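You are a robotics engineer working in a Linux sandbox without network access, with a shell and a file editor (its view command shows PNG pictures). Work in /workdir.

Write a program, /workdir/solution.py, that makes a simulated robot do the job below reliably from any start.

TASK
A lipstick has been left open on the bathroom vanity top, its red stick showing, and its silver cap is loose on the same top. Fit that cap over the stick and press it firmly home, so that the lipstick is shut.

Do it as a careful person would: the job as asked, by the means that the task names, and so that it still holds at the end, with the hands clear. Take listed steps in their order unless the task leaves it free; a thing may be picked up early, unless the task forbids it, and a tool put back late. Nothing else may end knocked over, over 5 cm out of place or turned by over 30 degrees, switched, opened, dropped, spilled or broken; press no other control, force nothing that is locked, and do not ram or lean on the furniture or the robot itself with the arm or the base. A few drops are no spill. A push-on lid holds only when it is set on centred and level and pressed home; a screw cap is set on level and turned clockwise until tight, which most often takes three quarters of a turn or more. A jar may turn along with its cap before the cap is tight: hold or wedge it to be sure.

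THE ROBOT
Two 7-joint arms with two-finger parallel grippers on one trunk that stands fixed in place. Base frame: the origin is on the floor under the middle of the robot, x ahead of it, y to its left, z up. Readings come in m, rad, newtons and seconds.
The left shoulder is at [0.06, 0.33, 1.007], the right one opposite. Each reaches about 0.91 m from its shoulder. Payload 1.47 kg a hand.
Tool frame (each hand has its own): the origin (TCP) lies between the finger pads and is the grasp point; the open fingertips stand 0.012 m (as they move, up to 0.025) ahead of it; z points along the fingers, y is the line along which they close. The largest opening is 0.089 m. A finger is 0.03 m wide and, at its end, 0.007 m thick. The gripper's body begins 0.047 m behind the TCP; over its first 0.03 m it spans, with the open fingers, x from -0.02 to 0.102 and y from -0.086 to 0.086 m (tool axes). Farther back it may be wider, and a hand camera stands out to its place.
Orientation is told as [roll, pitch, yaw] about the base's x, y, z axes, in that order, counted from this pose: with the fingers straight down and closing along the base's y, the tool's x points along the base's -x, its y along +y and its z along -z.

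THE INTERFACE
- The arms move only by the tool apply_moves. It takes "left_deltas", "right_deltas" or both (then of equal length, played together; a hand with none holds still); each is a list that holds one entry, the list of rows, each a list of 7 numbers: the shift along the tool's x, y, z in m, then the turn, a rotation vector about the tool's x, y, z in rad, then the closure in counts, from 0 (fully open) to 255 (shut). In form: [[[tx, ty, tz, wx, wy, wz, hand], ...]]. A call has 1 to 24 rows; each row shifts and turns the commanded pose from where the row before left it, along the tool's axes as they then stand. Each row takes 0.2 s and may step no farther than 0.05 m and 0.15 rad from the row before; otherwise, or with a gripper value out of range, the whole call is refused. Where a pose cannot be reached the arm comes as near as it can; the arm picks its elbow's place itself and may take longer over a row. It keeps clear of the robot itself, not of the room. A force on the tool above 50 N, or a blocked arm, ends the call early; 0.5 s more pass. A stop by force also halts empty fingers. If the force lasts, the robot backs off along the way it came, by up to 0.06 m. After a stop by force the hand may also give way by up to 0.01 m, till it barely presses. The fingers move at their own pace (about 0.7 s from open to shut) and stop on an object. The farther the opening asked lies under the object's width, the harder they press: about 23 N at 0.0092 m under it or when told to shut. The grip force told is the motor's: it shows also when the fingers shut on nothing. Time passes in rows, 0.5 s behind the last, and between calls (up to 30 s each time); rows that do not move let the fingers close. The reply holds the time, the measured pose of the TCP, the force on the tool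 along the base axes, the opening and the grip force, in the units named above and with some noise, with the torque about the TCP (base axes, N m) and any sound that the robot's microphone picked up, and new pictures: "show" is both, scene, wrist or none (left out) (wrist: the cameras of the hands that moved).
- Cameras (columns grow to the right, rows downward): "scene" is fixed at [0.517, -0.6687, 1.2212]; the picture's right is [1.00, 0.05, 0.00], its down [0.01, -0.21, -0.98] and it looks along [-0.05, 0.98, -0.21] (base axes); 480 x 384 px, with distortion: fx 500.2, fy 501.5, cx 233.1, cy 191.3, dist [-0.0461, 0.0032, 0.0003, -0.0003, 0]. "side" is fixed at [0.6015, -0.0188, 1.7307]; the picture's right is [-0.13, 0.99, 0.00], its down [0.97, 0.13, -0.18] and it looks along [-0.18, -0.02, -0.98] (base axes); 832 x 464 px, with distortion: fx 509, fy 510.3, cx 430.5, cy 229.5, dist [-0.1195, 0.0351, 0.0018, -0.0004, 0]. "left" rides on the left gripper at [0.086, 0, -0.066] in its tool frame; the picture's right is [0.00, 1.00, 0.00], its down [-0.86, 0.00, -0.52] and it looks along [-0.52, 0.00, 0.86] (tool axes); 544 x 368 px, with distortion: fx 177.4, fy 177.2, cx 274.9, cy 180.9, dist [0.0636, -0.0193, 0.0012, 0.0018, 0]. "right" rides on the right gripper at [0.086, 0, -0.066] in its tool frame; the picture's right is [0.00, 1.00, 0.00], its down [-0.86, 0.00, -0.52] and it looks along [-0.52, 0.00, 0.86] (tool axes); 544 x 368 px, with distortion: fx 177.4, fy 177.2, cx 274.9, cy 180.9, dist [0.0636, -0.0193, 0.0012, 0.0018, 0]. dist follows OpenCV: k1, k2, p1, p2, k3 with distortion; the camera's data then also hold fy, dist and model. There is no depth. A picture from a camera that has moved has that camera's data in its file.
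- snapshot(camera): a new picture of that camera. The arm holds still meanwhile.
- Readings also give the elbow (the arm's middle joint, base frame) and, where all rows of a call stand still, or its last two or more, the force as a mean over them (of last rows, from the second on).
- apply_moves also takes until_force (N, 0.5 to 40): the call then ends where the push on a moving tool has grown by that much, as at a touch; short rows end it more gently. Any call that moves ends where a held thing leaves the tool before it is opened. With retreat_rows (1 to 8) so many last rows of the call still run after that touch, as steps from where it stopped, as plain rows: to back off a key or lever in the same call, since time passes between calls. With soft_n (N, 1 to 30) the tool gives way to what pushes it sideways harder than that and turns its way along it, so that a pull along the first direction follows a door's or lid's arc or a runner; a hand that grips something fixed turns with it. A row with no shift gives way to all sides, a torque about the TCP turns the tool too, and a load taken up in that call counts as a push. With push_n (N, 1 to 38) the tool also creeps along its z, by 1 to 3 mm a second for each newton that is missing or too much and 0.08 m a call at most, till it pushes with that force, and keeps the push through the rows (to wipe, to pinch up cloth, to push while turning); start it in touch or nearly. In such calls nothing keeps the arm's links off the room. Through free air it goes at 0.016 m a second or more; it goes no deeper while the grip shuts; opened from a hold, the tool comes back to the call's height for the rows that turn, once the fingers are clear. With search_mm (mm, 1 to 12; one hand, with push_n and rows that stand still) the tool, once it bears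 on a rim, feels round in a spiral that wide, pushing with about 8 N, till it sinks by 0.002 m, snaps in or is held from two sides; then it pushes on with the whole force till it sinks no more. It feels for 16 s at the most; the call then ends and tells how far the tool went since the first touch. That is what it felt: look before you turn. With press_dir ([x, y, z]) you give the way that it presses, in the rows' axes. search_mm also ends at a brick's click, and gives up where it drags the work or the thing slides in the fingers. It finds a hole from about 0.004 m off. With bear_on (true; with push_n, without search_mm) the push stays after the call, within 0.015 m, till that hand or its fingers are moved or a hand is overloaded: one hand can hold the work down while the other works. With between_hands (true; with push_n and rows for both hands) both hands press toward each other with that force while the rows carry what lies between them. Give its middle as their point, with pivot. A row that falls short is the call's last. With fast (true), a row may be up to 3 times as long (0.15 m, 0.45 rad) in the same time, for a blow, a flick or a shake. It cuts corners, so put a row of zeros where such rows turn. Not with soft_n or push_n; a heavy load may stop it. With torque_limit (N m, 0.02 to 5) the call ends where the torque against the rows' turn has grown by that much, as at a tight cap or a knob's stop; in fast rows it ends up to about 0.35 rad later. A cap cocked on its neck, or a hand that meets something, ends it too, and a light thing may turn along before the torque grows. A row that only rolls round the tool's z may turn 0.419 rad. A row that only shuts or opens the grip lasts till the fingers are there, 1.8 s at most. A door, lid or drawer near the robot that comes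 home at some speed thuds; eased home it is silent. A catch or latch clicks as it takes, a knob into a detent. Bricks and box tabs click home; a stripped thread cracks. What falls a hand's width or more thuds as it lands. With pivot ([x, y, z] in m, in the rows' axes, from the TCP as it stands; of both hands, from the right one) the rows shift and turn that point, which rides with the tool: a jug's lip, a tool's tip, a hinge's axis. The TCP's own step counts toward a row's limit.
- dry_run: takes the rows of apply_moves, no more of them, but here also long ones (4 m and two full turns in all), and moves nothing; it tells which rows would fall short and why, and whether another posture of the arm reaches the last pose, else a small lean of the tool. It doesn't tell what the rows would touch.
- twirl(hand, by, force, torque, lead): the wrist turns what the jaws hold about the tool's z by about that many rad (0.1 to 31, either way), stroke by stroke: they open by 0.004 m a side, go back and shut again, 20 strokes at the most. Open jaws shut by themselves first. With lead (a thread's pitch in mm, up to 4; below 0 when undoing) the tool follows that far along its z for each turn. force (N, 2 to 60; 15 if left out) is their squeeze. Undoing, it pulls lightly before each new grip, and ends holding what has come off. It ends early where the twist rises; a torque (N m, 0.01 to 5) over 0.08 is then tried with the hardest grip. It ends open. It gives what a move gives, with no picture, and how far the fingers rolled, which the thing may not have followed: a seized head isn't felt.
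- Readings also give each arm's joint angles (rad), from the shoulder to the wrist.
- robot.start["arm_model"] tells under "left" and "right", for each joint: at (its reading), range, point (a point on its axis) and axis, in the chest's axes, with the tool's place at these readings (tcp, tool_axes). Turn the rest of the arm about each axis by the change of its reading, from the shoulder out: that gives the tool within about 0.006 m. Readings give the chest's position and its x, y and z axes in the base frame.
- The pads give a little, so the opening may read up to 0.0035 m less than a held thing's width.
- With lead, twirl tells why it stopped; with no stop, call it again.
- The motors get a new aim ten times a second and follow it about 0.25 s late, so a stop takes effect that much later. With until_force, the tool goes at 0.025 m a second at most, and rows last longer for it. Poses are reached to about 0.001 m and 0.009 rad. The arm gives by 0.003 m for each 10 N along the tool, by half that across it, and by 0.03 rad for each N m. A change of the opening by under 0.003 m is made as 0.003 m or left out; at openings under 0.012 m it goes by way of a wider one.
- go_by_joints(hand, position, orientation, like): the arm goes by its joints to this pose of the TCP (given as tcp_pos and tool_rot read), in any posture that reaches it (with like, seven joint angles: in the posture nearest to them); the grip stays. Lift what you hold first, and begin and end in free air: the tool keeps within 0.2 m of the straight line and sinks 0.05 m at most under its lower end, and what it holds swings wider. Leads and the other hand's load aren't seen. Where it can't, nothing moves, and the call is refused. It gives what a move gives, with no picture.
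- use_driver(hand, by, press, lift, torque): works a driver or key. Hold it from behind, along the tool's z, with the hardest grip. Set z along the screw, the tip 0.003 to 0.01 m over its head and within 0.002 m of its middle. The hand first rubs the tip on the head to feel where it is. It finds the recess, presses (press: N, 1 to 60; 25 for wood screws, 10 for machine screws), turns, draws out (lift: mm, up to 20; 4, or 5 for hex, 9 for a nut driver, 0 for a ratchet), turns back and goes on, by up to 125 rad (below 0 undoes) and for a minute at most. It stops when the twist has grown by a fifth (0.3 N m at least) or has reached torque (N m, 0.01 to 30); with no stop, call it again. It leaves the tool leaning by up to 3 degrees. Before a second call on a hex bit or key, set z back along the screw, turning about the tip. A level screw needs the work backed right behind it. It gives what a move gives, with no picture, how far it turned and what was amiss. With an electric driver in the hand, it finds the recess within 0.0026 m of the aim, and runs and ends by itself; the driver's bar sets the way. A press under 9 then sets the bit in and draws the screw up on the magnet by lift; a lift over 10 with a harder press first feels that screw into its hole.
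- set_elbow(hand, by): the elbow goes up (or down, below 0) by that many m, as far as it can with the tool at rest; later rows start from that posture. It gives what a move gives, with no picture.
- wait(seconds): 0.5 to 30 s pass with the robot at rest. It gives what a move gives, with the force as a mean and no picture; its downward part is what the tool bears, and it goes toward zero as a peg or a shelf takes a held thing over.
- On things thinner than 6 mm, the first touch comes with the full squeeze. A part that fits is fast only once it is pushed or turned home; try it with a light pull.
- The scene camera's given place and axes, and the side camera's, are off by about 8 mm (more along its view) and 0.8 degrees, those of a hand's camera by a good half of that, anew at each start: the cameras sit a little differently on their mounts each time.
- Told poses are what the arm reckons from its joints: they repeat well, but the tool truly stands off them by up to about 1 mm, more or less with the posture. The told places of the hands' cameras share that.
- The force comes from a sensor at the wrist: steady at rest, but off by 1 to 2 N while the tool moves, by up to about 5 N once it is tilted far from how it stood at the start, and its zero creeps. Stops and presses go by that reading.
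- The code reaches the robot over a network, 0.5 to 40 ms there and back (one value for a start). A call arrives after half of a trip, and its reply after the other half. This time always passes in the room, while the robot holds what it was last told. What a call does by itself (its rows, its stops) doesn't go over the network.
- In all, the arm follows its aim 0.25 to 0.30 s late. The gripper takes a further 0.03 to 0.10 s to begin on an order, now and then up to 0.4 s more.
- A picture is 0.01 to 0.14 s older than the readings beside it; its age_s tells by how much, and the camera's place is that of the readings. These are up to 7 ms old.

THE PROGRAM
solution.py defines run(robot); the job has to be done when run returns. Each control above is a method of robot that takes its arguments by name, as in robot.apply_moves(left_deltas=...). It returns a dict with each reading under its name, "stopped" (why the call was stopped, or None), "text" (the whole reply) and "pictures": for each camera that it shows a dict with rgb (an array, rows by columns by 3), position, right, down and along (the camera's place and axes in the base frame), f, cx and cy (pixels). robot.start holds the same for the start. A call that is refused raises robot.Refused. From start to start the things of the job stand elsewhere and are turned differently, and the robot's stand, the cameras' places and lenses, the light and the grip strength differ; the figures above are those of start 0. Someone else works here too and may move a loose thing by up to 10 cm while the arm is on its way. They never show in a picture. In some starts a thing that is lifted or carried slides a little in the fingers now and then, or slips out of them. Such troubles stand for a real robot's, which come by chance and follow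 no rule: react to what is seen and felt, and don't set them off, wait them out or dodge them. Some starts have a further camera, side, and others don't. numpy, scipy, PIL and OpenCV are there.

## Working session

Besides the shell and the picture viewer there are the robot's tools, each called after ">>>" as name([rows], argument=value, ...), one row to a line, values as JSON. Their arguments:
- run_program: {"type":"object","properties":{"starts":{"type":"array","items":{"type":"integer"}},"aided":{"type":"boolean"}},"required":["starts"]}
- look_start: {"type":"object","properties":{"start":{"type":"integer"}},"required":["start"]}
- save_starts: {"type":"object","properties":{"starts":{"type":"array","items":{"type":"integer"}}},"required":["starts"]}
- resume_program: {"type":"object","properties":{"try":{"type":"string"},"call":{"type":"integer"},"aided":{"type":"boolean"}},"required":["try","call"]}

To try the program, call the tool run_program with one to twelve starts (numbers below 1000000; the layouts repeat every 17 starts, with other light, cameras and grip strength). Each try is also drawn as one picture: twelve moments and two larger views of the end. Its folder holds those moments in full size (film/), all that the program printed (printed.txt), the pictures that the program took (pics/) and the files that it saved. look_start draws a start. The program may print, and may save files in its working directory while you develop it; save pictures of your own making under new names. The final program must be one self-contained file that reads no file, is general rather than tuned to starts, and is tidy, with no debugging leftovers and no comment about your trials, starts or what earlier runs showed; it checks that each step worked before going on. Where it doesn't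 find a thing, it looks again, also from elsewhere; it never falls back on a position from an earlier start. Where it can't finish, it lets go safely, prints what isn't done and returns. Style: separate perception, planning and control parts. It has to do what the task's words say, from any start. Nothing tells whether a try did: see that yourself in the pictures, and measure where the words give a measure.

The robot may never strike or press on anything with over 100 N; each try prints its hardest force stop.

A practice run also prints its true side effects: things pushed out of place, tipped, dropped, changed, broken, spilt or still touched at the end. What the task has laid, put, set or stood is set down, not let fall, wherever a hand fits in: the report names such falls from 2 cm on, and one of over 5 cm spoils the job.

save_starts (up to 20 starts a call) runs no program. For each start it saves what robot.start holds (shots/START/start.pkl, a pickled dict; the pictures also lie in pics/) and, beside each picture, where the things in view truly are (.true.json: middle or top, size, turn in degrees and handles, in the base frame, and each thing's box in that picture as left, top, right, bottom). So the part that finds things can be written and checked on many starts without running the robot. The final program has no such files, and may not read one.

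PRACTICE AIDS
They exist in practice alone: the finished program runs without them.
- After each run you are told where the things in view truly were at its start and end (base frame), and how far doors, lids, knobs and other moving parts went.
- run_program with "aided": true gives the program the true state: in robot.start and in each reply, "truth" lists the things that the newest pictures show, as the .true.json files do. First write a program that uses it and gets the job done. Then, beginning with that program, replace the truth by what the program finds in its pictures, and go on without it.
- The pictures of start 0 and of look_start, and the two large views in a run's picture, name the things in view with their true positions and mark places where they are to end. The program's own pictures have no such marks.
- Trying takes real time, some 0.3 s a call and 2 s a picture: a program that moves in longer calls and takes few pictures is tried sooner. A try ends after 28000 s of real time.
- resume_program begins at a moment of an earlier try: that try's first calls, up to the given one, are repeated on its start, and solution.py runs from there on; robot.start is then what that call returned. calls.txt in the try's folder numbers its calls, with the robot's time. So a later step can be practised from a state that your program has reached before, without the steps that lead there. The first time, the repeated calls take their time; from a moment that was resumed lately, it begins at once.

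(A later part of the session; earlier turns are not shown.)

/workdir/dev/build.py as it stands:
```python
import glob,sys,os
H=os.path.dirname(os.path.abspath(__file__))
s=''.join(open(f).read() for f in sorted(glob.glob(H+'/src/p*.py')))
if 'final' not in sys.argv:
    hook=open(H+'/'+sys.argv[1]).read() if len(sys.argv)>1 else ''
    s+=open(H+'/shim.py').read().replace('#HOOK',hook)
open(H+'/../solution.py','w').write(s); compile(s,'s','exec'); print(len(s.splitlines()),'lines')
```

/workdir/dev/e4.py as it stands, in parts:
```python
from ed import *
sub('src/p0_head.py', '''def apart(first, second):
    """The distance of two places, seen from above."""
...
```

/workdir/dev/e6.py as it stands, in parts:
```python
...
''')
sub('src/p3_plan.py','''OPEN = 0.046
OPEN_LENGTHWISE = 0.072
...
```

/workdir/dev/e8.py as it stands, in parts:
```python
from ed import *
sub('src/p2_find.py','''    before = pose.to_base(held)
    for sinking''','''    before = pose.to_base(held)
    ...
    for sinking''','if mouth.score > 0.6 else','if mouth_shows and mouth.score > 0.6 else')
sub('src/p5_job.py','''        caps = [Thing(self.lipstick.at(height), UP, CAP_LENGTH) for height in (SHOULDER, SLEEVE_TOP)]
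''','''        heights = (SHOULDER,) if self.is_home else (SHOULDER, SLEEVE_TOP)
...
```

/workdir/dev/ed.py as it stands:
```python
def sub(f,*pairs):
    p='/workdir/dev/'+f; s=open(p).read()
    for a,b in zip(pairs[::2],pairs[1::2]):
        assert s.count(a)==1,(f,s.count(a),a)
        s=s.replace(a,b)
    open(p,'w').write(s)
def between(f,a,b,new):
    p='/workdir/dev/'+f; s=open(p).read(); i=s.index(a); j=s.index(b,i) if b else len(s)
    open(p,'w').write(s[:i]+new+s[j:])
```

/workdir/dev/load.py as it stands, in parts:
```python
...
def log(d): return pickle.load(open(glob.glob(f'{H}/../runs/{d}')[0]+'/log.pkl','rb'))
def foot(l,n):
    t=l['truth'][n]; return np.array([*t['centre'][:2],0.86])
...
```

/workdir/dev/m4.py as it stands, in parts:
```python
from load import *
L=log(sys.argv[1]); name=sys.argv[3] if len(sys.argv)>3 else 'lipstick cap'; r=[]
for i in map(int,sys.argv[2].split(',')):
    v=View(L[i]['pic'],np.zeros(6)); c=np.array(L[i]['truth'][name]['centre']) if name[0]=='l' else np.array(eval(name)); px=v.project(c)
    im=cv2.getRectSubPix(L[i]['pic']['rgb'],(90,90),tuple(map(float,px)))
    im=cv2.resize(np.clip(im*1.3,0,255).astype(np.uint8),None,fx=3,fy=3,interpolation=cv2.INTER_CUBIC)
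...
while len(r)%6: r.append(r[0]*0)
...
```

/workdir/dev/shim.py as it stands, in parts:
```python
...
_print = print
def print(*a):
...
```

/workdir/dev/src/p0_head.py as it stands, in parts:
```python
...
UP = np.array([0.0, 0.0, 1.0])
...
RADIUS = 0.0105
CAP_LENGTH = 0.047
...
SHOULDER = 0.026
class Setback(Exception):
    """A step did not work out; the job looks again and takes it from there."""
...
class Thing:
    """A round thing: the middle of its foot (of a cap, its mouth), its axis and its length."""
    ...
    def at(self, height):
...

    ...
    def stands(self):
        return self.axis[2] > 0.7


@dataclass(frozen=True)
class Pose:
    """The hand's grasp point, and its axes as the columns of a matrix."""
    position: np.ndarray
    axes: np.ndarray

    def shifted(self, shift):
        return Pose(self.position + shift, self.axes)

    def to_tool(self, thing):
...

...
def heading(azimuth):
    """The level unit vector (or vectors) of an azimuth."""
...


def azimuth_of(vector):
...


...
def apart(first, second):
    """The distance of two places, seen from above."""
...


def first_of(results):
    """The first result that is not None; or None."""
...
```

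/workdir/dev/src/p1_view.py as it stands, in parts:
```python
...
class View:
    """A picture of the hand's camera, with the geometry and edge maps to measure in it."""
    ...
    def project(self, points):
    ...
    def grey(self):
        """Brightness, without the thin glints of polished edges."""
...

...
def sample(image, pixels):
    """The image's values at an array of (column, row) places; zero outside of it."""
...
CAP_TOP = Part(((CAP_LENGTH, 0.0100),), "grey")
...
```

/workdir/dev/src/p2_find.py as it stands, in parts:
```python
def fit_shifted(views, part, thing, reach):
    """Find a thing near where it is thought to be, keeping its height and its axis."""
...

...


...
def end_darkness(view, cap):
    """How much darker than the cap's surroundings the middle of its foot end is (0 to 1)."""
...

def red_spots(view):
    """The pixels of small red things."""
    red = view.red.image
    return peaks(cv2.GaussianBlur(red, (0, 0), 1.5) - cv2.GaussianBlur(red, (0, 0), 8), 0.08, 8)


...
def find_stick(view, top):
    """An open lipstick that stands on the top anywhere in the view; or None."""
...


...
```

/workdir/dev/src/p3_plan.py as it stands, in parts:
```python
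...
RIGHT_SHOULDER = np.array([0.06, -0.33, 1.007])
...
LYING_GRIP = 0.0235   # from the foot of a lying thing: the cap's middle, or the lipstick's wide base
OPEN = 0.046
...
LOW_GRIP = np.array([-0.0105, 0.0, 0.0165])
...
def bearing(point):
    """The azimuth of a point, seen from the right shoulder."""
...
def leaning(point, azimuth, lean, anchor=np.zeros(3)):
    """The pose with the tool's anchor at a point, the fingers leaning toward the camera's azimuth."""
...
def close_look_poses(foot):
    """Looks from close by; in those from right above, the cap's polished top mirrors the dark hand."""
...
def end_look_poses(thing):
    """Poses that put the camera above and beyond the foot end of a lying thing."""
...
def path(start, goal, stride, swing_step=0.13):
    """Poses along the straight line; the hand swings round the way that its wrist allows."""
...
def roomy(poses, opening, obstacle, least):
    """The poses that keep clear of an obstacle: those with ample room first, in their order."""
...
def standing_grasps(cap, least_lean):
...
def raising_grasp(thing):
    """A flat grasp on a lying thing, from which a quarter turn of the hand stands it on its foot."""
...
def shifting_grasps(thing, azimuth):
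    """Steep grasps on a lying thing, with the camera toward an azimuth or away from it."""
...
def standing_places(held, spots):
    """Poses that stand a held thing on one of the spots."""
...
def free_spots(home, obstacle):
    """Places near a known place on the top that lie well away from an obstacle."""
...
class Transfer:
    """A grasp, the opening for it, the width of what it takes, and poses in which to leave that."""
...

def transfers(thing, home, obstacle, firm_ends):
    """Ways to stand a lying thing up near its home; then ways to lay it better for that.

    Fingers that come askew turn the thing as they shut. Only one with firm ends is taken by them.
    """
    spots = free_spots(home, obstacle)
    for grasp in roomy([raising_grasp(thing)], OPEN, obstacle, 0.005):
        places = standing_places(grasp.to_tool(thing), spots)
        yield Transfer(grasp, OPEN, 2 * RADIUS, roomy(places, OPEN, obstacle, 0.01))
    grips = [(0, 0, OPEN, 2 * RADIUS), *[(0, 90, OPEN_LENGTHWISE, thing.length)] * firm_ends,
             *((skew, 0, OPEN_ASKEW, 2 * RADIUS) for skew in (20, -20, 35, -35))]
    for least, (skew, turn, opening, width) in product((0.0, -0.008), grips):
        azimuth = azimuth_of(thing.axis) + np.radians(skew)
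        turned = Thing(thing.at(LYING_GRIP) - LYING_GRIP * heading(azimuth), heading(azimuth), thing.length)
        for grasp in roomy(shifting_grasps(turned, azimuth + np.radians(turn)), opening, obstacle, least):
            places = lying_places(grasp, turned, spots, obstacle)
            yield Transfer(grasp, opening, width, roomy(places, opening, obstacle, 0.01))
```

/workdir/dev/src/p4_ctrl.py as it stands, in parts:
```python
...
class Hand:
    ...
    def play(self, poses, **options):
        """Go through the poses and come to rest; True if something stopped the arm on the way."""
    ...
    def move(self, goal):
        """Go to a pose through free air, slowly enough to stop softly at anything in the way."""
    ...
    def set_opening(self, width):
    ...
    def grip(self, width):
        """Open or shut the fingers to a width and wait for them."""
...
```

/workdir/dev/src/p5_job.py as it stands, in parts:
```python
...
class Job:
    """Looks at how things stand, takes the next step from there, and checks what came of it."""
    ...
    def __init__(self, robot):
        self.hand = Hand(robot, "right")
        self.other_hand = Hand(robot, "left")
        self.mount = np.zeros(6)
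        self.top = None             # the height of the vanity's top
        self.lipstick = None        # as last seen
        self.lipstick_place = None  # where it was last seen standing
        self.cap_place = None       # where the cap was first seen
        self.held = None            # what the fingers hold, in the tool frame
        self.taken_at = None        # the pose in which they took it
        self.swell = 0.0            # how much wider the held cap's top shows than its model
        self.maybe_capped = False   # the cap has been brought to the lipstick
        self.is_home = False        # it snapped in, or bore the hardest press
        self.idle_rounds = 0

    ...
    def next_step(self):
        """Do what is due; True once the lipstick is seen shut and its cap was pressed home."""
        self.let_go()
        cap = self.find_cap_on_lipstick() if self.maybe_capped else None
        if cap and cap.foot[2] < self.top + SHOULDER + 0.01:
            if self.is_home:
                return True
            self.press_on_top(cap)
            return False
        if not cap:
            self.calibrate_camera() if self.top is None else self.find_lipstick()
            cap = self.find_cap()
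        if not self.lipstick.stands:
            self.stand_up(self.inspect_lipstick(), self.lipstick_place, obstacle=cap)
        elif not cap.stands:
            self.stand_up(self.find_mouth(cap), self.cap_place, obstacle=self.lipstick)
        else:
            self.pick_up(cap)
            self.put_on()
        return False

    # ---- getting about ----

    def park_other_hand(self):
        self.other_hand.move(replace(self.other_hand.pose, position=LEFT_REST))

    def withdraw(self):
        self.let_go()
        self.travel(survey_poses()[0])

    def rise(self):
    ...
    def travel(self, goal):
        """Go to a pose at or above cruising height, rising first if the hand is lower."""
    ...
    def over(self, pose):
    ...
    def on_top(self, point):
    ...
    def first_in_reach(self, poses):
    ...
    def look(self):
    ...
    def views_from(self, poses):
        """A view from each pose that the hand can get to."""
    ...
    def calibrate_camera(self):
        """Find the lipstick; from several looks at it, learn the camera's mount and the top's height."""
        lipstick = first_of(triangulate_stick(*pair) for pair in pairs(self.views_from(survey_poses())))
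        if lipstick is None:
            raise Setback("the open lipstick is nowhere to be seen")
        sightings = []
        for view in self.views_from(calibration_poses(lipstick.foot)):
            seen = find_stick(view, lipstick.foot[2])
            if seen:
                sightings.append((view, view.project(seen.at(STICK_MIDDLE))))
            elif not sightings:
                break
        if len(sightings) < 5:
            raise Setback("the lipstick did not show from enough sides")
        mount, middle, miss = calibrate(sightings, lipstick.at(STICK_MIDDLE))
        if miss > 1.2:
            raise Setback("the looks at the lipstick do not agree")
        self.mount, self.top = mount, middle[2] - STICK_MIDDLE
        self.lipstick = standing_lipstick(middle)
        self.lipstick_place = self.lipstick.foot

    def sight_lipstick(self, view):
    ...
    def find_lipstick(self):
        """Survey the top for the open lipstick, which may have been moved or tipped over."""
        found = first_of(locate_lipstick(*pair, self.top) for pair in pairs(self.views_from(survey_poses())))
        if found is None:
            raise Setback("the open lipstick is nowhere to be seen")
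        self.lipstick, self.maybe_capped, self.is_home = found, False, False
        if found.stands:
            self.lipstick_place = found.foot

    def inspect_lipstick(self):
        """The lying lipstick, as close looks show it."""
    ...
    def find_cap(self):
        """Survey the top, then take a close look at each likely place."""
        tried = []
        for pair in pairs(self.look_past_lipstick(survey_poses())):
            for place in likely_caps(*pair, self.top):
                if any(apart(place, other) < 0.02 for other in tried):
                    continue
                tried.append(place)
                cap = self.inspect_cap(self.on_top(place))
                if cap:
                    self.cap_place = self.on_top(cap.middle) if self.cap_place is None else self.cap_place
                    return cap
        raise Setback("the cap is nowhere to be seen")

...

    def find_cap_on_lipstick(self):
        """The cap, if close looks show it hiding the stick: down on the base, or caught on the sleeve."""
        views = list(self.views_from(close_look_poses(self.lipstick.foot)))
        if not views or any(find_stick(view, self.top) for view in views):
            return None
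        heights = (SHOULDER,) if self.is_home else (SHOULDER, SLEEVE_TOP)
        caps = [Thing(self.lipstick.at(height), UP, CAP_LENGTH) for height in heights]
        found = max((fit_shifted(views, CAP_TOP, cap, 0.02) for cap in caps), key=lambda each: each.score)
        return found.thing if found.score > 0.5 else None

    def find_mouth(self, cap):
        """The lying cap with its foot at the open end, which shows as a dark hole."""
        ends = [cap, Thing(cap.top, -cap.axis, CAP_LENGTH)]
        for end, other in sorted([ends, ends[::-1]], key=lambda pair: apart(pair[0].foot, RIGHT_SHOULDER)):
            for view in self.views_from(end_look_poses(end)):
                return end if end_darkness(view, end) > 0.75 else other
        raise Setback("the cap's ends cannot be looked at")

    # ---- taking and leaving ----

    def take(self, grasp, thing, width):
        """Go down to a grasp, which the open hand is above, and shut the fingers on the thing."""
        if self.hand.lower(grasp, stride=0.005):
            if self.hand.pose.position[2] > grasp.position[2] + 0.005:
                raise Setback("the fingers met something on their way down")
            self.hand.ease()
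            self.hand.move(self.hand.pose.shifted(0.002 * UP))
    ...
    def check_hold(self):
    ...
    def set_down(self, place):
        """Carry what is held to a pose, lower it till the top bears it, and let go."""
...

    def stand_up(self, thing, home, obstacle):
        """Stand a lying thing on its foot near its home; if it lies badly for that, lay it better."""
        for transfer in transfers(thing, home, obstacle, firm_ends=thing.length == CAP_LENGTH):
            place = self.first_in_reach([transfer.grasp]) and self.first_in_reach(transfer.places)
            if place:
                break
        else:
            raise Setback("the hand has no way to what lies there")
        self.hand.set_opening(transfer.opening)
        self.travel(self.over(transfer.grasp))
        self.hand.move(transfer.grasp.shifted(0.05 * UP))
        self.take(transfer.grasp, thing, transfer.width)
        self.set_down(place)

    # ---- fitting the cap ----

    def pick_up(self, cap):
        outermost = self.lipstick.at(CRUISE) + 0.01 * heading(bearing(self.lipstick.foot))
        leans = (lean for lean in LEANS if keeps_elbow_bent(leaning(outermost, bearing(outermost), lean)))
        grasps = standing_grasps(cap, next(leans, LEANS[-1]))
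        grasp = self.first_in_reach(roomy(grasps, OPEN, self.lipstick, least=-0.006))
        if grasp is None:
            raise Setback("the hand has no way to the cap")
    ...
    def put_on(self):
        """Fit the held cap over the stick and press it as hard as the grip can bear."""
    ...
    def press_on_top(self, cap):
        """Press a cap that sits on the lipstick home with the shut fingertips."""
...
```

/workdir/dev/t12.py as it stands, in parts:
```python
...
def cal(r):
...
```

```bash
cd /workdir/dev; echo == 1; grep "take/grip\|release/grip\|= locate_lipstick T\|pic .*inspect_lipstick" ../runs/017_start1/notes.txt | sed -E 's/el \[[^]]*\]//; s/F \[[^]]*\]//; s/_real\///' | cut -c1-150 | head -24; echo == 9; grep "PRINT\|take/grip\|release/grip\|pic .*pick_up\|end_darkness\|pic .*find_mouth" ../runs/017_start9/notes.txt | sed -E 's/el \[[^]]*\]//; s/F \[[^]]*\]//; s/_real\///; s/\(.ick., \[[^]]*\], [0-9]*\)//' | cut -c1-130 | head -40
```

```text
== 1
= locate_lipstick T[653.32  50.34 869.83][ 592.46 -805.6    -0.  ]
  pic 17 inspect_lipstick ('ick', [0.672, 0.025, 0.87], 90) ('cap', [0.58, -0.04, 0.883], 0)
  pic 18 inspect_lipstick ('ick', [0.672, 0.025, 0.87], 90) ('cap', [0.58, -0.04, 0.883], 0)
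  pic 19 inspect_lipstick ('ick', [0.672, 0.025, 0.87], 90) ('cap', [0.58, -0.04, 0.883], 0)
   119.5 stand_up/take/grip [669.7  30.  889.1] [-0.002, 0.353, 2.558]   op 0.0211 27.4
   138.6 stand_up/set_down/release/grip [640.9  58.  889. ] [0.002, 0.349, -1.761]   op 0.0404 0.0
= locate_lipstick T[634.74  31.78 869.83][246.03 969.26  -0.  ]
  pic 27 inspect_lipstick ('ick', [0.642, 0.062, 0.87], 90) ('cap', [0.58, -0.04, 0.883], 0)
  pic 28 inspect_lipstick ('ick', [0.642, 0.062, 0.87], 90) ('cap', [0.58, -0.04, 0.883], 0)
  pic 29 inspect_lipstick ('ick', [0.642, 0.062, 0.87], 90) ('cap', [0.58, -0.04, 0.883], 0)
   209.9 stand_up/take/grip [640.3  56.8 888.8] [0.004, 0.35, -1.821]   op 0.0204 27.5
   225.7 stand_up/set_down/release/grip [640.7  58.  889. ] [0.002, 0.349, -1.759]   op 0.0404 0.1
= locate_lipstick T[636.23  31.82 869.83][184.86 982.76  -0.  ]
  pic 38 inspect_lipstick ('ick', [0.642, 0.063, 0.87], 90) ('cap', [0.58, -0.04, 0.883], 0)
  pic 39 inspect_lipstick ('ick', [0.642, 0.063, 0.87], 90) ('cap', [0.58, -0.04, 0.883], 0)
  pic 40 inspect_lipstick ('ick', [0.642, 0.063, 0.87], 90) ('cap', [0.58, -0.04, 0.883], 0)
   303.3 stand_up/take/grip [640.4  56.7 889.2] [0.001, 0.351, -1.761]   op 0.0204 28.0
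   319.2 stand_up/set_down/release/grip [640.8  58.4 889.3] [0.0, 0.351, -1.761]   op 0.0404 0.1
= locate_lipstick T[633.54  34.77 869.83][238.93 971.04  -0.  ]
  pic 48 inspect_lipstick ('ick', [0.642, 0.064, 0.87], 90) ('cap', [0.58, -0.04, 0.883], 0)
  pic 49 inspect_lipstick ('ick', [0.642, 0.064, 0.87], 90) ('cap', [0.58, -0.04, 0.883], 0)
  pic 50 inspect_lipstick ('ick', [0.642, 0.064, 0.87], 90) ('cap', [0.58, -0.04, 0.883], 0)
   390.5 stand_up/take/grip [639.1  59.8 888.8] [0.002, 0.349, -1.806]   op 0.0208 28.0
   406.6 stand_up/set_down/release/grip [640.8  57.5 888.6] [0.0, 0.347, -1.766]   op 0.0413 0.0
== 9
  pic 14 pick_up  ('cap', [0.58, -0.04, 0.883], 0)
    87.5 pick_up/take/grip [580.5 -39.2 898.2] [0.002, 0.529, -2.632]   op 0.0208 28.3
  pic 15 pick_up  ('cap', [0.58, -0.039, 0.884], 0)
PRINT Setback: what the fingers held has slipped out.
  pic 31 find_mouth  ('cap', [0.649, 0.045, 0.871], 90)
= end_darkness 0.3529776930809021
   190.8 stand_up/take/grip [638.9  45.2 886.8] [-0.002, 1.051, -2.588]   op 0.0204 28.1
PRINT Setback: a move was stopped (stopped in row 12 (right hand): the held thing left the tool; the commanded pose is now the mea
  pic 39 pick_up  ('cap', [0.645, 0.002, 0.883], 180)
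   252.7 pick_up/take/grip [644.2   2.2 898.1] [0.005, 0.522, -2.623]   op 0.0208 28.3
  pic 40 pick_up  ('cap', [0.645, 0.002, 0.884], 180)
PRINT Setback: the cap does not go over the stick.
   312.1 let_go/set_down/release/grip [644.3   1.6 897.9] [0.005, 0.524, -2.627]   op 0.0408 0.1
  pic 60 pick_up  ('cap', [0.645, 0.002, 0.884], 180)
   380.4 pick_up/take/grip [645.    3.6 898.7] [-0.002, 0.527, -2.625]   op 0.0208 27.7
  pic 61 pick_up  ('cap', [0.644, 0.003, 0.884], 180)
PRINT Setback: the cap does not go over the stick.
   449.4 let_go/set_down/release/grip [645.3   3.9 897.4] [-0.002, 0.53, -2.623]   op 0.0408 0.0
  pic 84 pick_up  ('cap', [0.645, 0.004, 0.884], 180)
   517.4 pick_up/take/grip [643.9   3.1 898.3] [-0.004, 0.527, -2.627]   op 0.0204 28.0
  pic 85 pick_up  ('cap', [0.645, 0.003, 0.884], 180)
PRINT Setback: the cap does not go over the stick.
   576.7 let_go/set_down/release/grip [643.6   3.1 898.4] [0.0, 0.525, -2.625]   op 0.0408 0.1
  pic 105 pick_up  ('cap', [0.644, 0.003, 0.883], 180)
   645.5 pick_up/take/grip [643.1   3.1 898.1] [0.0, 0.52, -2.627]   op 0.0204 28.2
  pic 106 pick_up  ('cap', [0.644, 0.004, 0.884], 180)
PRINT Setback: the cap does not go over the stick.
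PRINT Setback: a move was stopped (stopped in row 2 (right hand): the held thing left the tool; the commanded pose is now the meas
  pic 126 find_mouth  ('cap', [0.597, -0.028, 0.871], 90)
= end_darkness 0.9856557967141271
   776.7 stand_up/take/grip [586.8 -29.8 886. ] [0.003, -0.002, 0.485]   op 0.0204 27.7
PRINT Setback: a move was stopped (stopped in row 15 (right hand): the held thing left the tool; the commanded pose is now the mea
  pic 134 find_mouth  ('cap', [0.562, 0.004, 0.871], 90)
= end_darkness 0.43149203062057495
   848.0 stand_up/take/grip [559.2  15.6 886. ] [0.0, -0.004, -1.047]   op 0.0208 28.2
   865.8 stand_up/set_down/release/grip [589.1 -34.2 886. ] [0.0, -0.005, -2.634]   op 0.0404 0.1
  pic 142 find_mouth  ('cap', [0.581, -0.043, 0.871], 90)
= end_darkness 0.37532997131347656
   936.5 stand_up/take/grip [570.4 -45.2 886.6] [-0.007, 1.052, -2.658]   op 0.0208 27.7
PRINT Setback: a move was stopped (stopped in row 14 (right hand): the held thing left the tool; the commanded pose is now the mea
```

```bash
cd /workdir/dev; python m4.py 017_start9 9,10,11,12,13,14,34,35,36,37,38,39; cat > t16.py <<'EOF'
from t12 import *
def dark(view,cap):
    disc=cap.top+np.array([r*heading(np.float64(a)) for r in (.002,.005) for a in np.linspace(0,6.28,9)[:-1]])
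    around=cap.foot+0.045*heading(np.linspace(0,6.28,24))
    return 1-np.median(sample(view.grey.image,view.project(disc)))/np.median(sample(view.grey.image,view.project(around)))
for r in sorted(glob.glob('../runs/01[24567]_*')):
    if r.endswith('017_start1'): continue
    L=log(os.path.basename(r)); m,top=cal(r); out=[]
    for i,l in enumerate(L):
        if 'pick_up' in l['stack'] and any(s.startswith('inspect') for s in L[i-1]['stack']):
            V=[View(L[k]['pic'],m) for k in (i-3,i-2,i-1)]; c=foot(l,'lipstick cap'); c[2]=top; cap=fit_shifted(V,CAP_TOP,Thing(c,UP,CAP_LENGTH),.006).thing
            out.append('%d:%s'%(l['truth']['lipstick cap']['tilt'],np.array([dark(v,cap) for v in V])))
    print(r[8:],*out)
EOF
python t16.py
```

```text
012_start11 0:[0.14 0.5  0.51]
012_start12 0:[0.5  0.66 0.66]
012_start13 0:[0.07 0.43 0.45]
012_start14 0:[0.53 0.67 0.65]
012_start15 0:[0.57 0.69 0.68] 0:[0.57 0.7  0.69]
012_start16 0:[0.37 0.58 0.58]
012_start7 0:[0.04 0.4  0.46]
014_start0 0:[0.42 0.63 0.64]
014_start1 0:[0.24 0.5  0.5 ]
014_start2 0:[0.6  0.71 0.7 ] 0:[0.59 0.72 0.7 ]
014_start3 0:[0.29 0.56 0.58] 0:[0.3  0.55 0.58] 0:[0.31 0.54 0.61] 0:[0.3  0.54 0.58]
014_start4 0:[0.39 0.6  0.63]
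014_start5 0:[0.15 0.5  0.54] 0:[0.2  0.56 0.58]
014_start6 0:[0.37 0.55 0.62] 0:[0.37 0.58 0.61]
014_start7 0:[0.04 0.39 0.46] 0:[0.04 0.43 0.45]
015_start100 0:[0.46 0.66 0.66]
015_start101 0:[0.48 0.66 0.65] 0:[0.47 0.66 0.65]
015_start102 0:[0.56 0.7  0.69]
015_start103 0:[0.33 0.57 0.57]
015_start104 0:[0.35 0.63 0.63]
015_start105 0:[0.59 0.71 0.69]
015_start106 0:[0.41 0.61 0.63]
015_start107 0:[0.17 0.43 0.43]
015_start108 0:[0.42 0.61 0.64]
015_start109 0:[0.58 0.72 0.71] 0:[0.58 0.72 0.7 ] 0:[0.57 0.72 0.7 ]
015_start110 0:[0.51 0.66 0.67]
015_start111 0:[0.42 0.65 0.66]
016_start0 0:[0.4  0.64 0.64]
016_start1 0:[0.26 0.51 0.52] 0:[0.26 0.5  0.52]
016_start15 0:[0.56 0.69 0.68]
016_start2 0:[0.6  0.72 0.7 ]
016_start3 0:[0.3  0.54 0.57] 0:[0.31 0.54 0.58]
016_start4 0:[0.4  0.61 0.62]
016_start5 0:[0.13 0.53 0.55]
016_start6 0:[0.35 0.55 0.62]
016_start8 0:[0.41 0.61 0.62] 0:[0.41 0.61 0.64]
016_start9 0:[0.07 0.47 0.46]
017_start0 0:[0.41 0.62 0.63] 0:[0.43 0.63 0.64]
017_start105 0:[0.59 0.71 0.69]
017_start15 0:[0.57 0.69 0.68] 180:[0.76 0.87 0.84] 0:[0.57 0.67 0.68]
017_start2 0:[0.6  0.71 0.7 ]
017_start4 0:[0.39 0.59 0.62]
017_start5 0:[0.2  0.55 0.55]
017_start6 0:[0.38 0.56 0.61]
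017_start8 0:[0.41 0.61 0.62]
017_start9 0:[0.07 0.46 0.48] 180:[0.45 0.61 0.55] 180:[0.43 0.58 0.58] 180:[0.43 0.58 0.55] 180:[0.44 0.58 0.54] 0:[0.06 0.48 0.48]
```

View /workdir/view/a.png

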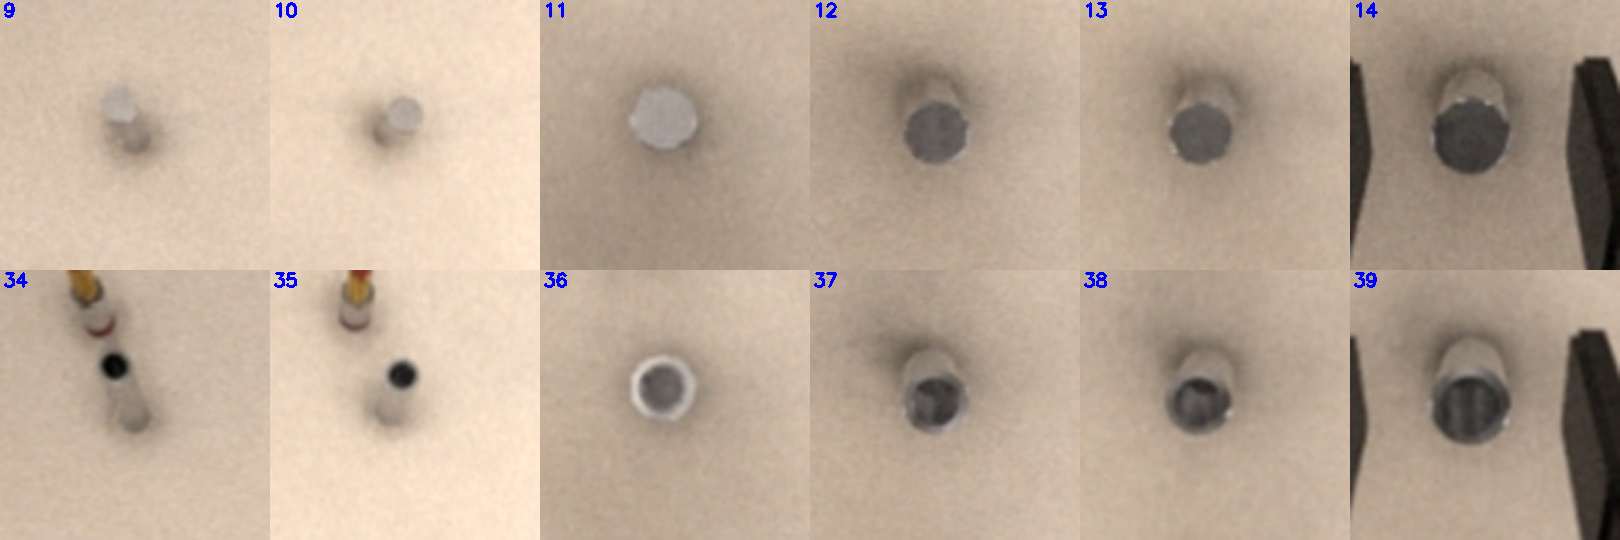

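```bash
cd /workdir/dev; cat > t17.py <<'EOF'
from t12 import *
R={0:[],180:[]}
for r in sorted(glob.glob('../runs/01[124567]_*')):
    if r.endswith('017_start1'): continue
    L=log(os.path.basename(r)); m,top=cal(r)
    for i,l in enumerate(L):
        t=l['truth']['lipstick cap']
        if t['tilt'] in R and t['centre'][2]<.89 and 'find_cap' in l['stack'] and not any(s.startswith('inspect') for s in l['stack']):
            v=View(l['pic'],m); c=foot(l,'lipstick cap'); c[2]=top; e=v.eye-c-.047*UP
            R[t['tilt']].append((end_darkness(v,Thing(c+.047*UP,-UP,CAP_LENGTH)),np.degrees(np.arctan2(np.hypot(*e[:2]),e[2])),r[8:]))
print(len(R[0])); print(['%.2f %.0f %s'%x for x in sorted(R[0])[-10:]]); print(['%.2f %.0f %s'%x for x in sorted(R[180])])
EOF
python t17.py
```

```text
160
['0.56 24 015_start102', '0.57 19 016_start15', '0.57 24 017_start105', '0.57 20 015_start109', '0.58 20 015_start109', '0.58 19 016_start2', '0.59 20 015_start109', '0.59 19 014_start2', '0.59 19 014_start2', '0.60 19 017_start2']
['0.82 28 017_start9', '0.83 28 017_start9', '0.86 28 017_start9', '0.87 28 017_start9', '0.91 26 017_start15', '0.94 39 017_start9', '0.94 26 017_start15', '0.96 39 017_start9', '0.96 39 017_start9', '0.98 39 017_start9']
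```

```bash
cd /workdir/dev; cp -r src src_bak2; cat > e9.py <<'EOF'
from ed import *
sub('src/p0_head.py','''        return self.axis[2] > 0.7
''','''        return self.axis[2] > 0.7

    @property
    def lies(self):
        return abs(self.axis[2]) <= 0.7

    @property
    def reversed(self):
        return Thing(self.top, -self.axis, self.length)
''')
sub('src/p2_find.py','''def red_spots(view):''','''def mouth_first(view, cap):
    """The cap with its foot at the open end, from a slanting view of the end that is its foot now."""
    return cap if end_darkness(view, cap) > 0.75 else cap.reversed


def red_spots(view):''')
sub('src/p3_plan.py','def transfers(thing, home, obstacle, firm_ends):','def raising_transfers(thing, home, obstacle, firm_ends):',
'Ways to stand a lying thing up near its home; then ways to lay it better for that.','Ways to stand a lying thing up near a known place; then ways to lay it better for that.')
open('src/p3_plan.py','a').write('''def laying_transfers(thing, home, obstacle):
    """Ways to lay a standing thing down, which reverse a raising; then ways to bring it nearer for that."""
    spots = free_spots(home, obstacle)
    axes = [-heading(bearing(spot)) for spot in spots]
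    laid = [Thing(spot + RADIUS * UP - LYING_GRIP * axis, axis, thing.length) for spot, axis in zip(spots, axes)]
    places = [raising_grasp(each) for each in laid]
    for grasp in roomy(standing_places(places[0].to_tool(laid[0]), [thing.foot]), OPEN, obstacle, 0.0):
        yield Transfer(grasp, OPEN, 2 * RADIUS, roomy(places, OPEN, obstacle, 0.01))
    for grasp in roomy(standing_grasps(thing, 0.0), OPEN, obstacle, -0.006):
        places = standing_places(grasp.to_tool(thing), spots)
        yield Transfer(grasp, OPEN, 2 * RADIUS, roomy(places, OPEN, obstacle, 0.01))


''')
sub('src/p5_job.py','''        self.lipstick_place = None  # where it was last seen standing
        self.cap_place = None       # where the cap was first seen
''','''        self.home = None            # where the cap was first seen: a free place on the top
''','''        self.lipstick_place = self.lipstick.foot
''','','''        if found.stands:
            self.lipstick_place = found.foot
''','','''                    self.cap_place = self.on_top(cap.middle) if self.cap_place is None else self.cap_place
                    return cap
''','''                    self.home = self.on_top(cap.middle) if self.home is None else self.home
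                    slanting = max(pair, key=lambda view: apart(view.eye, place))
                    return cap if cap.lies else mouth_first(slanting, cap.reversed)
''','''        """Survey the top, then take a close look at each likely place."""''',
'''        """Survey the top, then take a close look at each likely place. A cap may stand upside down."""''')
between('src/p5_job.py','        cap = self.find_cap_on_lipstick() if','    # ---- getting about','''        capped = self.find_cap_on_lipstick() if self.maybe_capped else None
        if capped and self.is_home:
            return True
        if capped:
            self.press_on_top(capped)
            return False

        if self.top is None:
            self.calibrate_camera()
        else:
            self.find_lipstick()
        cap = self.find_cap()
        if self.lipstick.lies:
            lipstick = self.inspect_lipstick()
            self.transfer(lipstick, raising_transfers(lipstick, self.home, cap, firm_ends=False))
        elif cap.lies:
            cap = self.find_mouth(cap)
            self.transfer(cap, raising_transfers(cap, self.home, self.lipstick, firm_ends=True))
        elif cap.stands:
            self.pick_up(cap)
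            self.put_on()
        else:
            self.transfer(cap, laying_transfers(cap.reversed, self.home, self.lipstick))
        return False

''')
between('src/p5_job.py','    def find_cap_on_lipstick(','    # ---- taking and leaving','''    def find_cap_on_lipstick(self):
        """The cap, if close looks show it down on the lipstick with the stick out of sight; or None."""
        views = list(self.views_from(close_look_poses(self.lipstick.foot)))
        if not views or any(find_stick(view, self.top) for view in views):
            return None
        found = fit_shifted(views, CAP_TOP, Thing(self.lipstick.at(SHOULDER), UP, CAP_LENGTH), 0.02)
        return found.thing if found.score > 0.5 else None

    def find_mouth(self, cap):
        """The lying cap with its foot at the open end; the nearer end is looked at if it can be."""
        for end in sorted((cap, cap.reversed), key=lambda each: apart(each.foot, RIGHT_SHOULDER)):
            view = first_of(self.views_from(end_look_poses(end)))
            if view:
                return mouth_first(view, end)
        raise Setback("the cap's ends cannot be looked at")

''')
between('src/p5_job.py','    def stand_up(','    # ---- fitting the cap','''    def transfer(self, thing, ways):
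        """Take a thing and set it down anew, in the first of the ways that is within reach."""
        for way in ways:
            place = self.first_in_reach([way.grasp]) and self.first_in_reach(way.places)
            if place:
                break
        else:
            raise Setback("the hand has no way to what has fallen over")
        self.hand.set_opening(way.opening)
        self.travel(self.over(way.grasp))
        self.hand.move(way.grasp.shifted(0.05 * UP))
        self.take(way.grasp, thing, way.width)
        self.set_down(place)

''')
EOF
python e9.py
cat > hook_mix2.py <<'EOF'
_job = _real
_CASES = {(668, 58): ('flip', 0, 0), (735, -18): ('tip', -2.0, 0), (734, 32): ('tip', 0.5, 0), (572, 2): ('flip', 0.07, 0.0), (554, 26): ('drop', .006, 1.0),
          (643, 64): ('tip', -1.2, 0), (613, 77): ('flip', .09, .04), (561, 21): ('drop', .015, 0.8), (698, 43): ('place', .045, 2.2), (671, 48): ('place', .045, 0.5)}
def _real(robot):
    c = _T['lipstick']['centre']; kind, a, b = _CASES[min(_CASES, key=lambda k: np.hypot(k[0] - c[0] * 1e3, k[1] - c[1] * 1e3))]; _print('case', kind, a, b)
    once = []; slide = Job.slide_on; cal = Job.calibrate_camera; pick = Job.pick_up; Job.ROUNDS = 14
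    def tell(self): self.look(); _print({n[-3:]: (t['centre'], t['tilt']) for n, t in _T.items() if n.startswith('lipstick')})
    def slide_on(self):
        if not once:
            once.append(1); self.hand.move(self.hand.pose.shifted(a * heading(np.float64(b))))
            self.hand.grip(0.045); self.hand.play([self.hand.pose] * 4); tell(self); self.check_hold()
        return slide(self)
    def calibrate_camera(self):
        cal(self); az = np.float64(a); tip = self.lipstick.at(0.043)
        pose = leaning(tip - 0.035 * heading(az), bearing(tip), np.radians(36), np.array([0, 0, .02]))
        self.hand.set_opening(0); self.travel(self.over(pose)); self.hand.move(pose)
        self.hand.play(path(self.hand.pose, pose.shifted(0.045 * heading(az)), 0.02)); self.rise(); tell(self); raise Setback('staged')
    def pick_up(self, cap):
        if once: return pick(self, cap)
        once.append(1); far = Thing(self.lipstick.foot + np.array([0, 1., 0]), UP, .066)
        self.transfer(cap, laying_transfers(cap, self.home, self.lipstick)); cap = self.find_mouth(self.find_cap())
        if kind == 'place':   # lay the cap near the lipstick, its axis across the reach
            g = self.first_in_reach(shifting_grasps(cap, azimuth_of(cap.axis) + np.pi / 2)[2:]) if 0 else None
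            spot = self.lipstick.foot + a * heading(np.float64(b))
            az = azimuth_of(cap.axis); g = leaning(cap.middle, az + np.pi / 2 * np.sign(np.sin(bearing(cap.middle) + np.pi / 2 - az) or 1) * 0 , 0., LOW_GRIP)
            g = self.first_in_reach(shifting_grasps(cap, az)[4:6]); turn = Rotation.from_rotvec(0.9 * UP).as_matrix()
            p = Pose(spot + RADIUS * UP + turn @ (g.position - cap.middle), turn @ g.axes)
            self.transfer(cap, [Transfer(g, OPEN, 2 * RADIUS, [p])])
        else:
            for _ in range(2):
                self.transfer(cap, raising_transfers(cap.reversed, self.home + np.array([a, b, 0]) * _, self.lipstick, True)); cap = self.find_cap()
                if not cap.lies: break
                cap = self.find_mouth(cap)
        self.rise(); tell(self); raise Setback('staged')
    if kind == 'tip': Job.calibrate_camera = calibrate_camera
    elif kind == 'drop': Job.slide_on = slide_on
    else: Job.pick_up = pick_up
    _job(robot)
EOF
python build.py hook_mix2.py; python - <<'EOF'
from load import *
lip=Thing(np.array([.698,.043,.86]),UP,.066)
for p in ((.58,-.04),(.645,.002),(.70,-.03),(.5,-.05)):
    w=list(laying_transfers(Thing(np.array([*p,.86]),UP,CAP_LENGTH),np.array([.58,-.04,.86]),lip)); print(p,len(w),w[0].grasp.position,w[0].grasp.axes[:,2],w[0].grasp.axes[:,0],len(w[0].places))
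EOF
```

```text
1374 lines
(0.58, -0.04) 34 [ 0.58 -0.06  0.89] [ 0.01  0.5  -0.87] [-0.01 -0.87 -0.5 ] 12
(0.645, 0.002) 34 [ 0.64 -0.02  0.89] [ 0.    0.5  -0.87] [-0.01 -0.87 -0.5 ] 12
(0.7, -0.03) 28 [ 0.7  -0.05  0.89] [ 0.04  0.5  -0.87] [-0.07 -0.86 -0.5 ] 12
(0.5, -0.05) 34 [ 0.5  -0.07  0.89] [-0.02  0.5  -0.87] [ 0.04 -0.87 -0.5 ] 12
```

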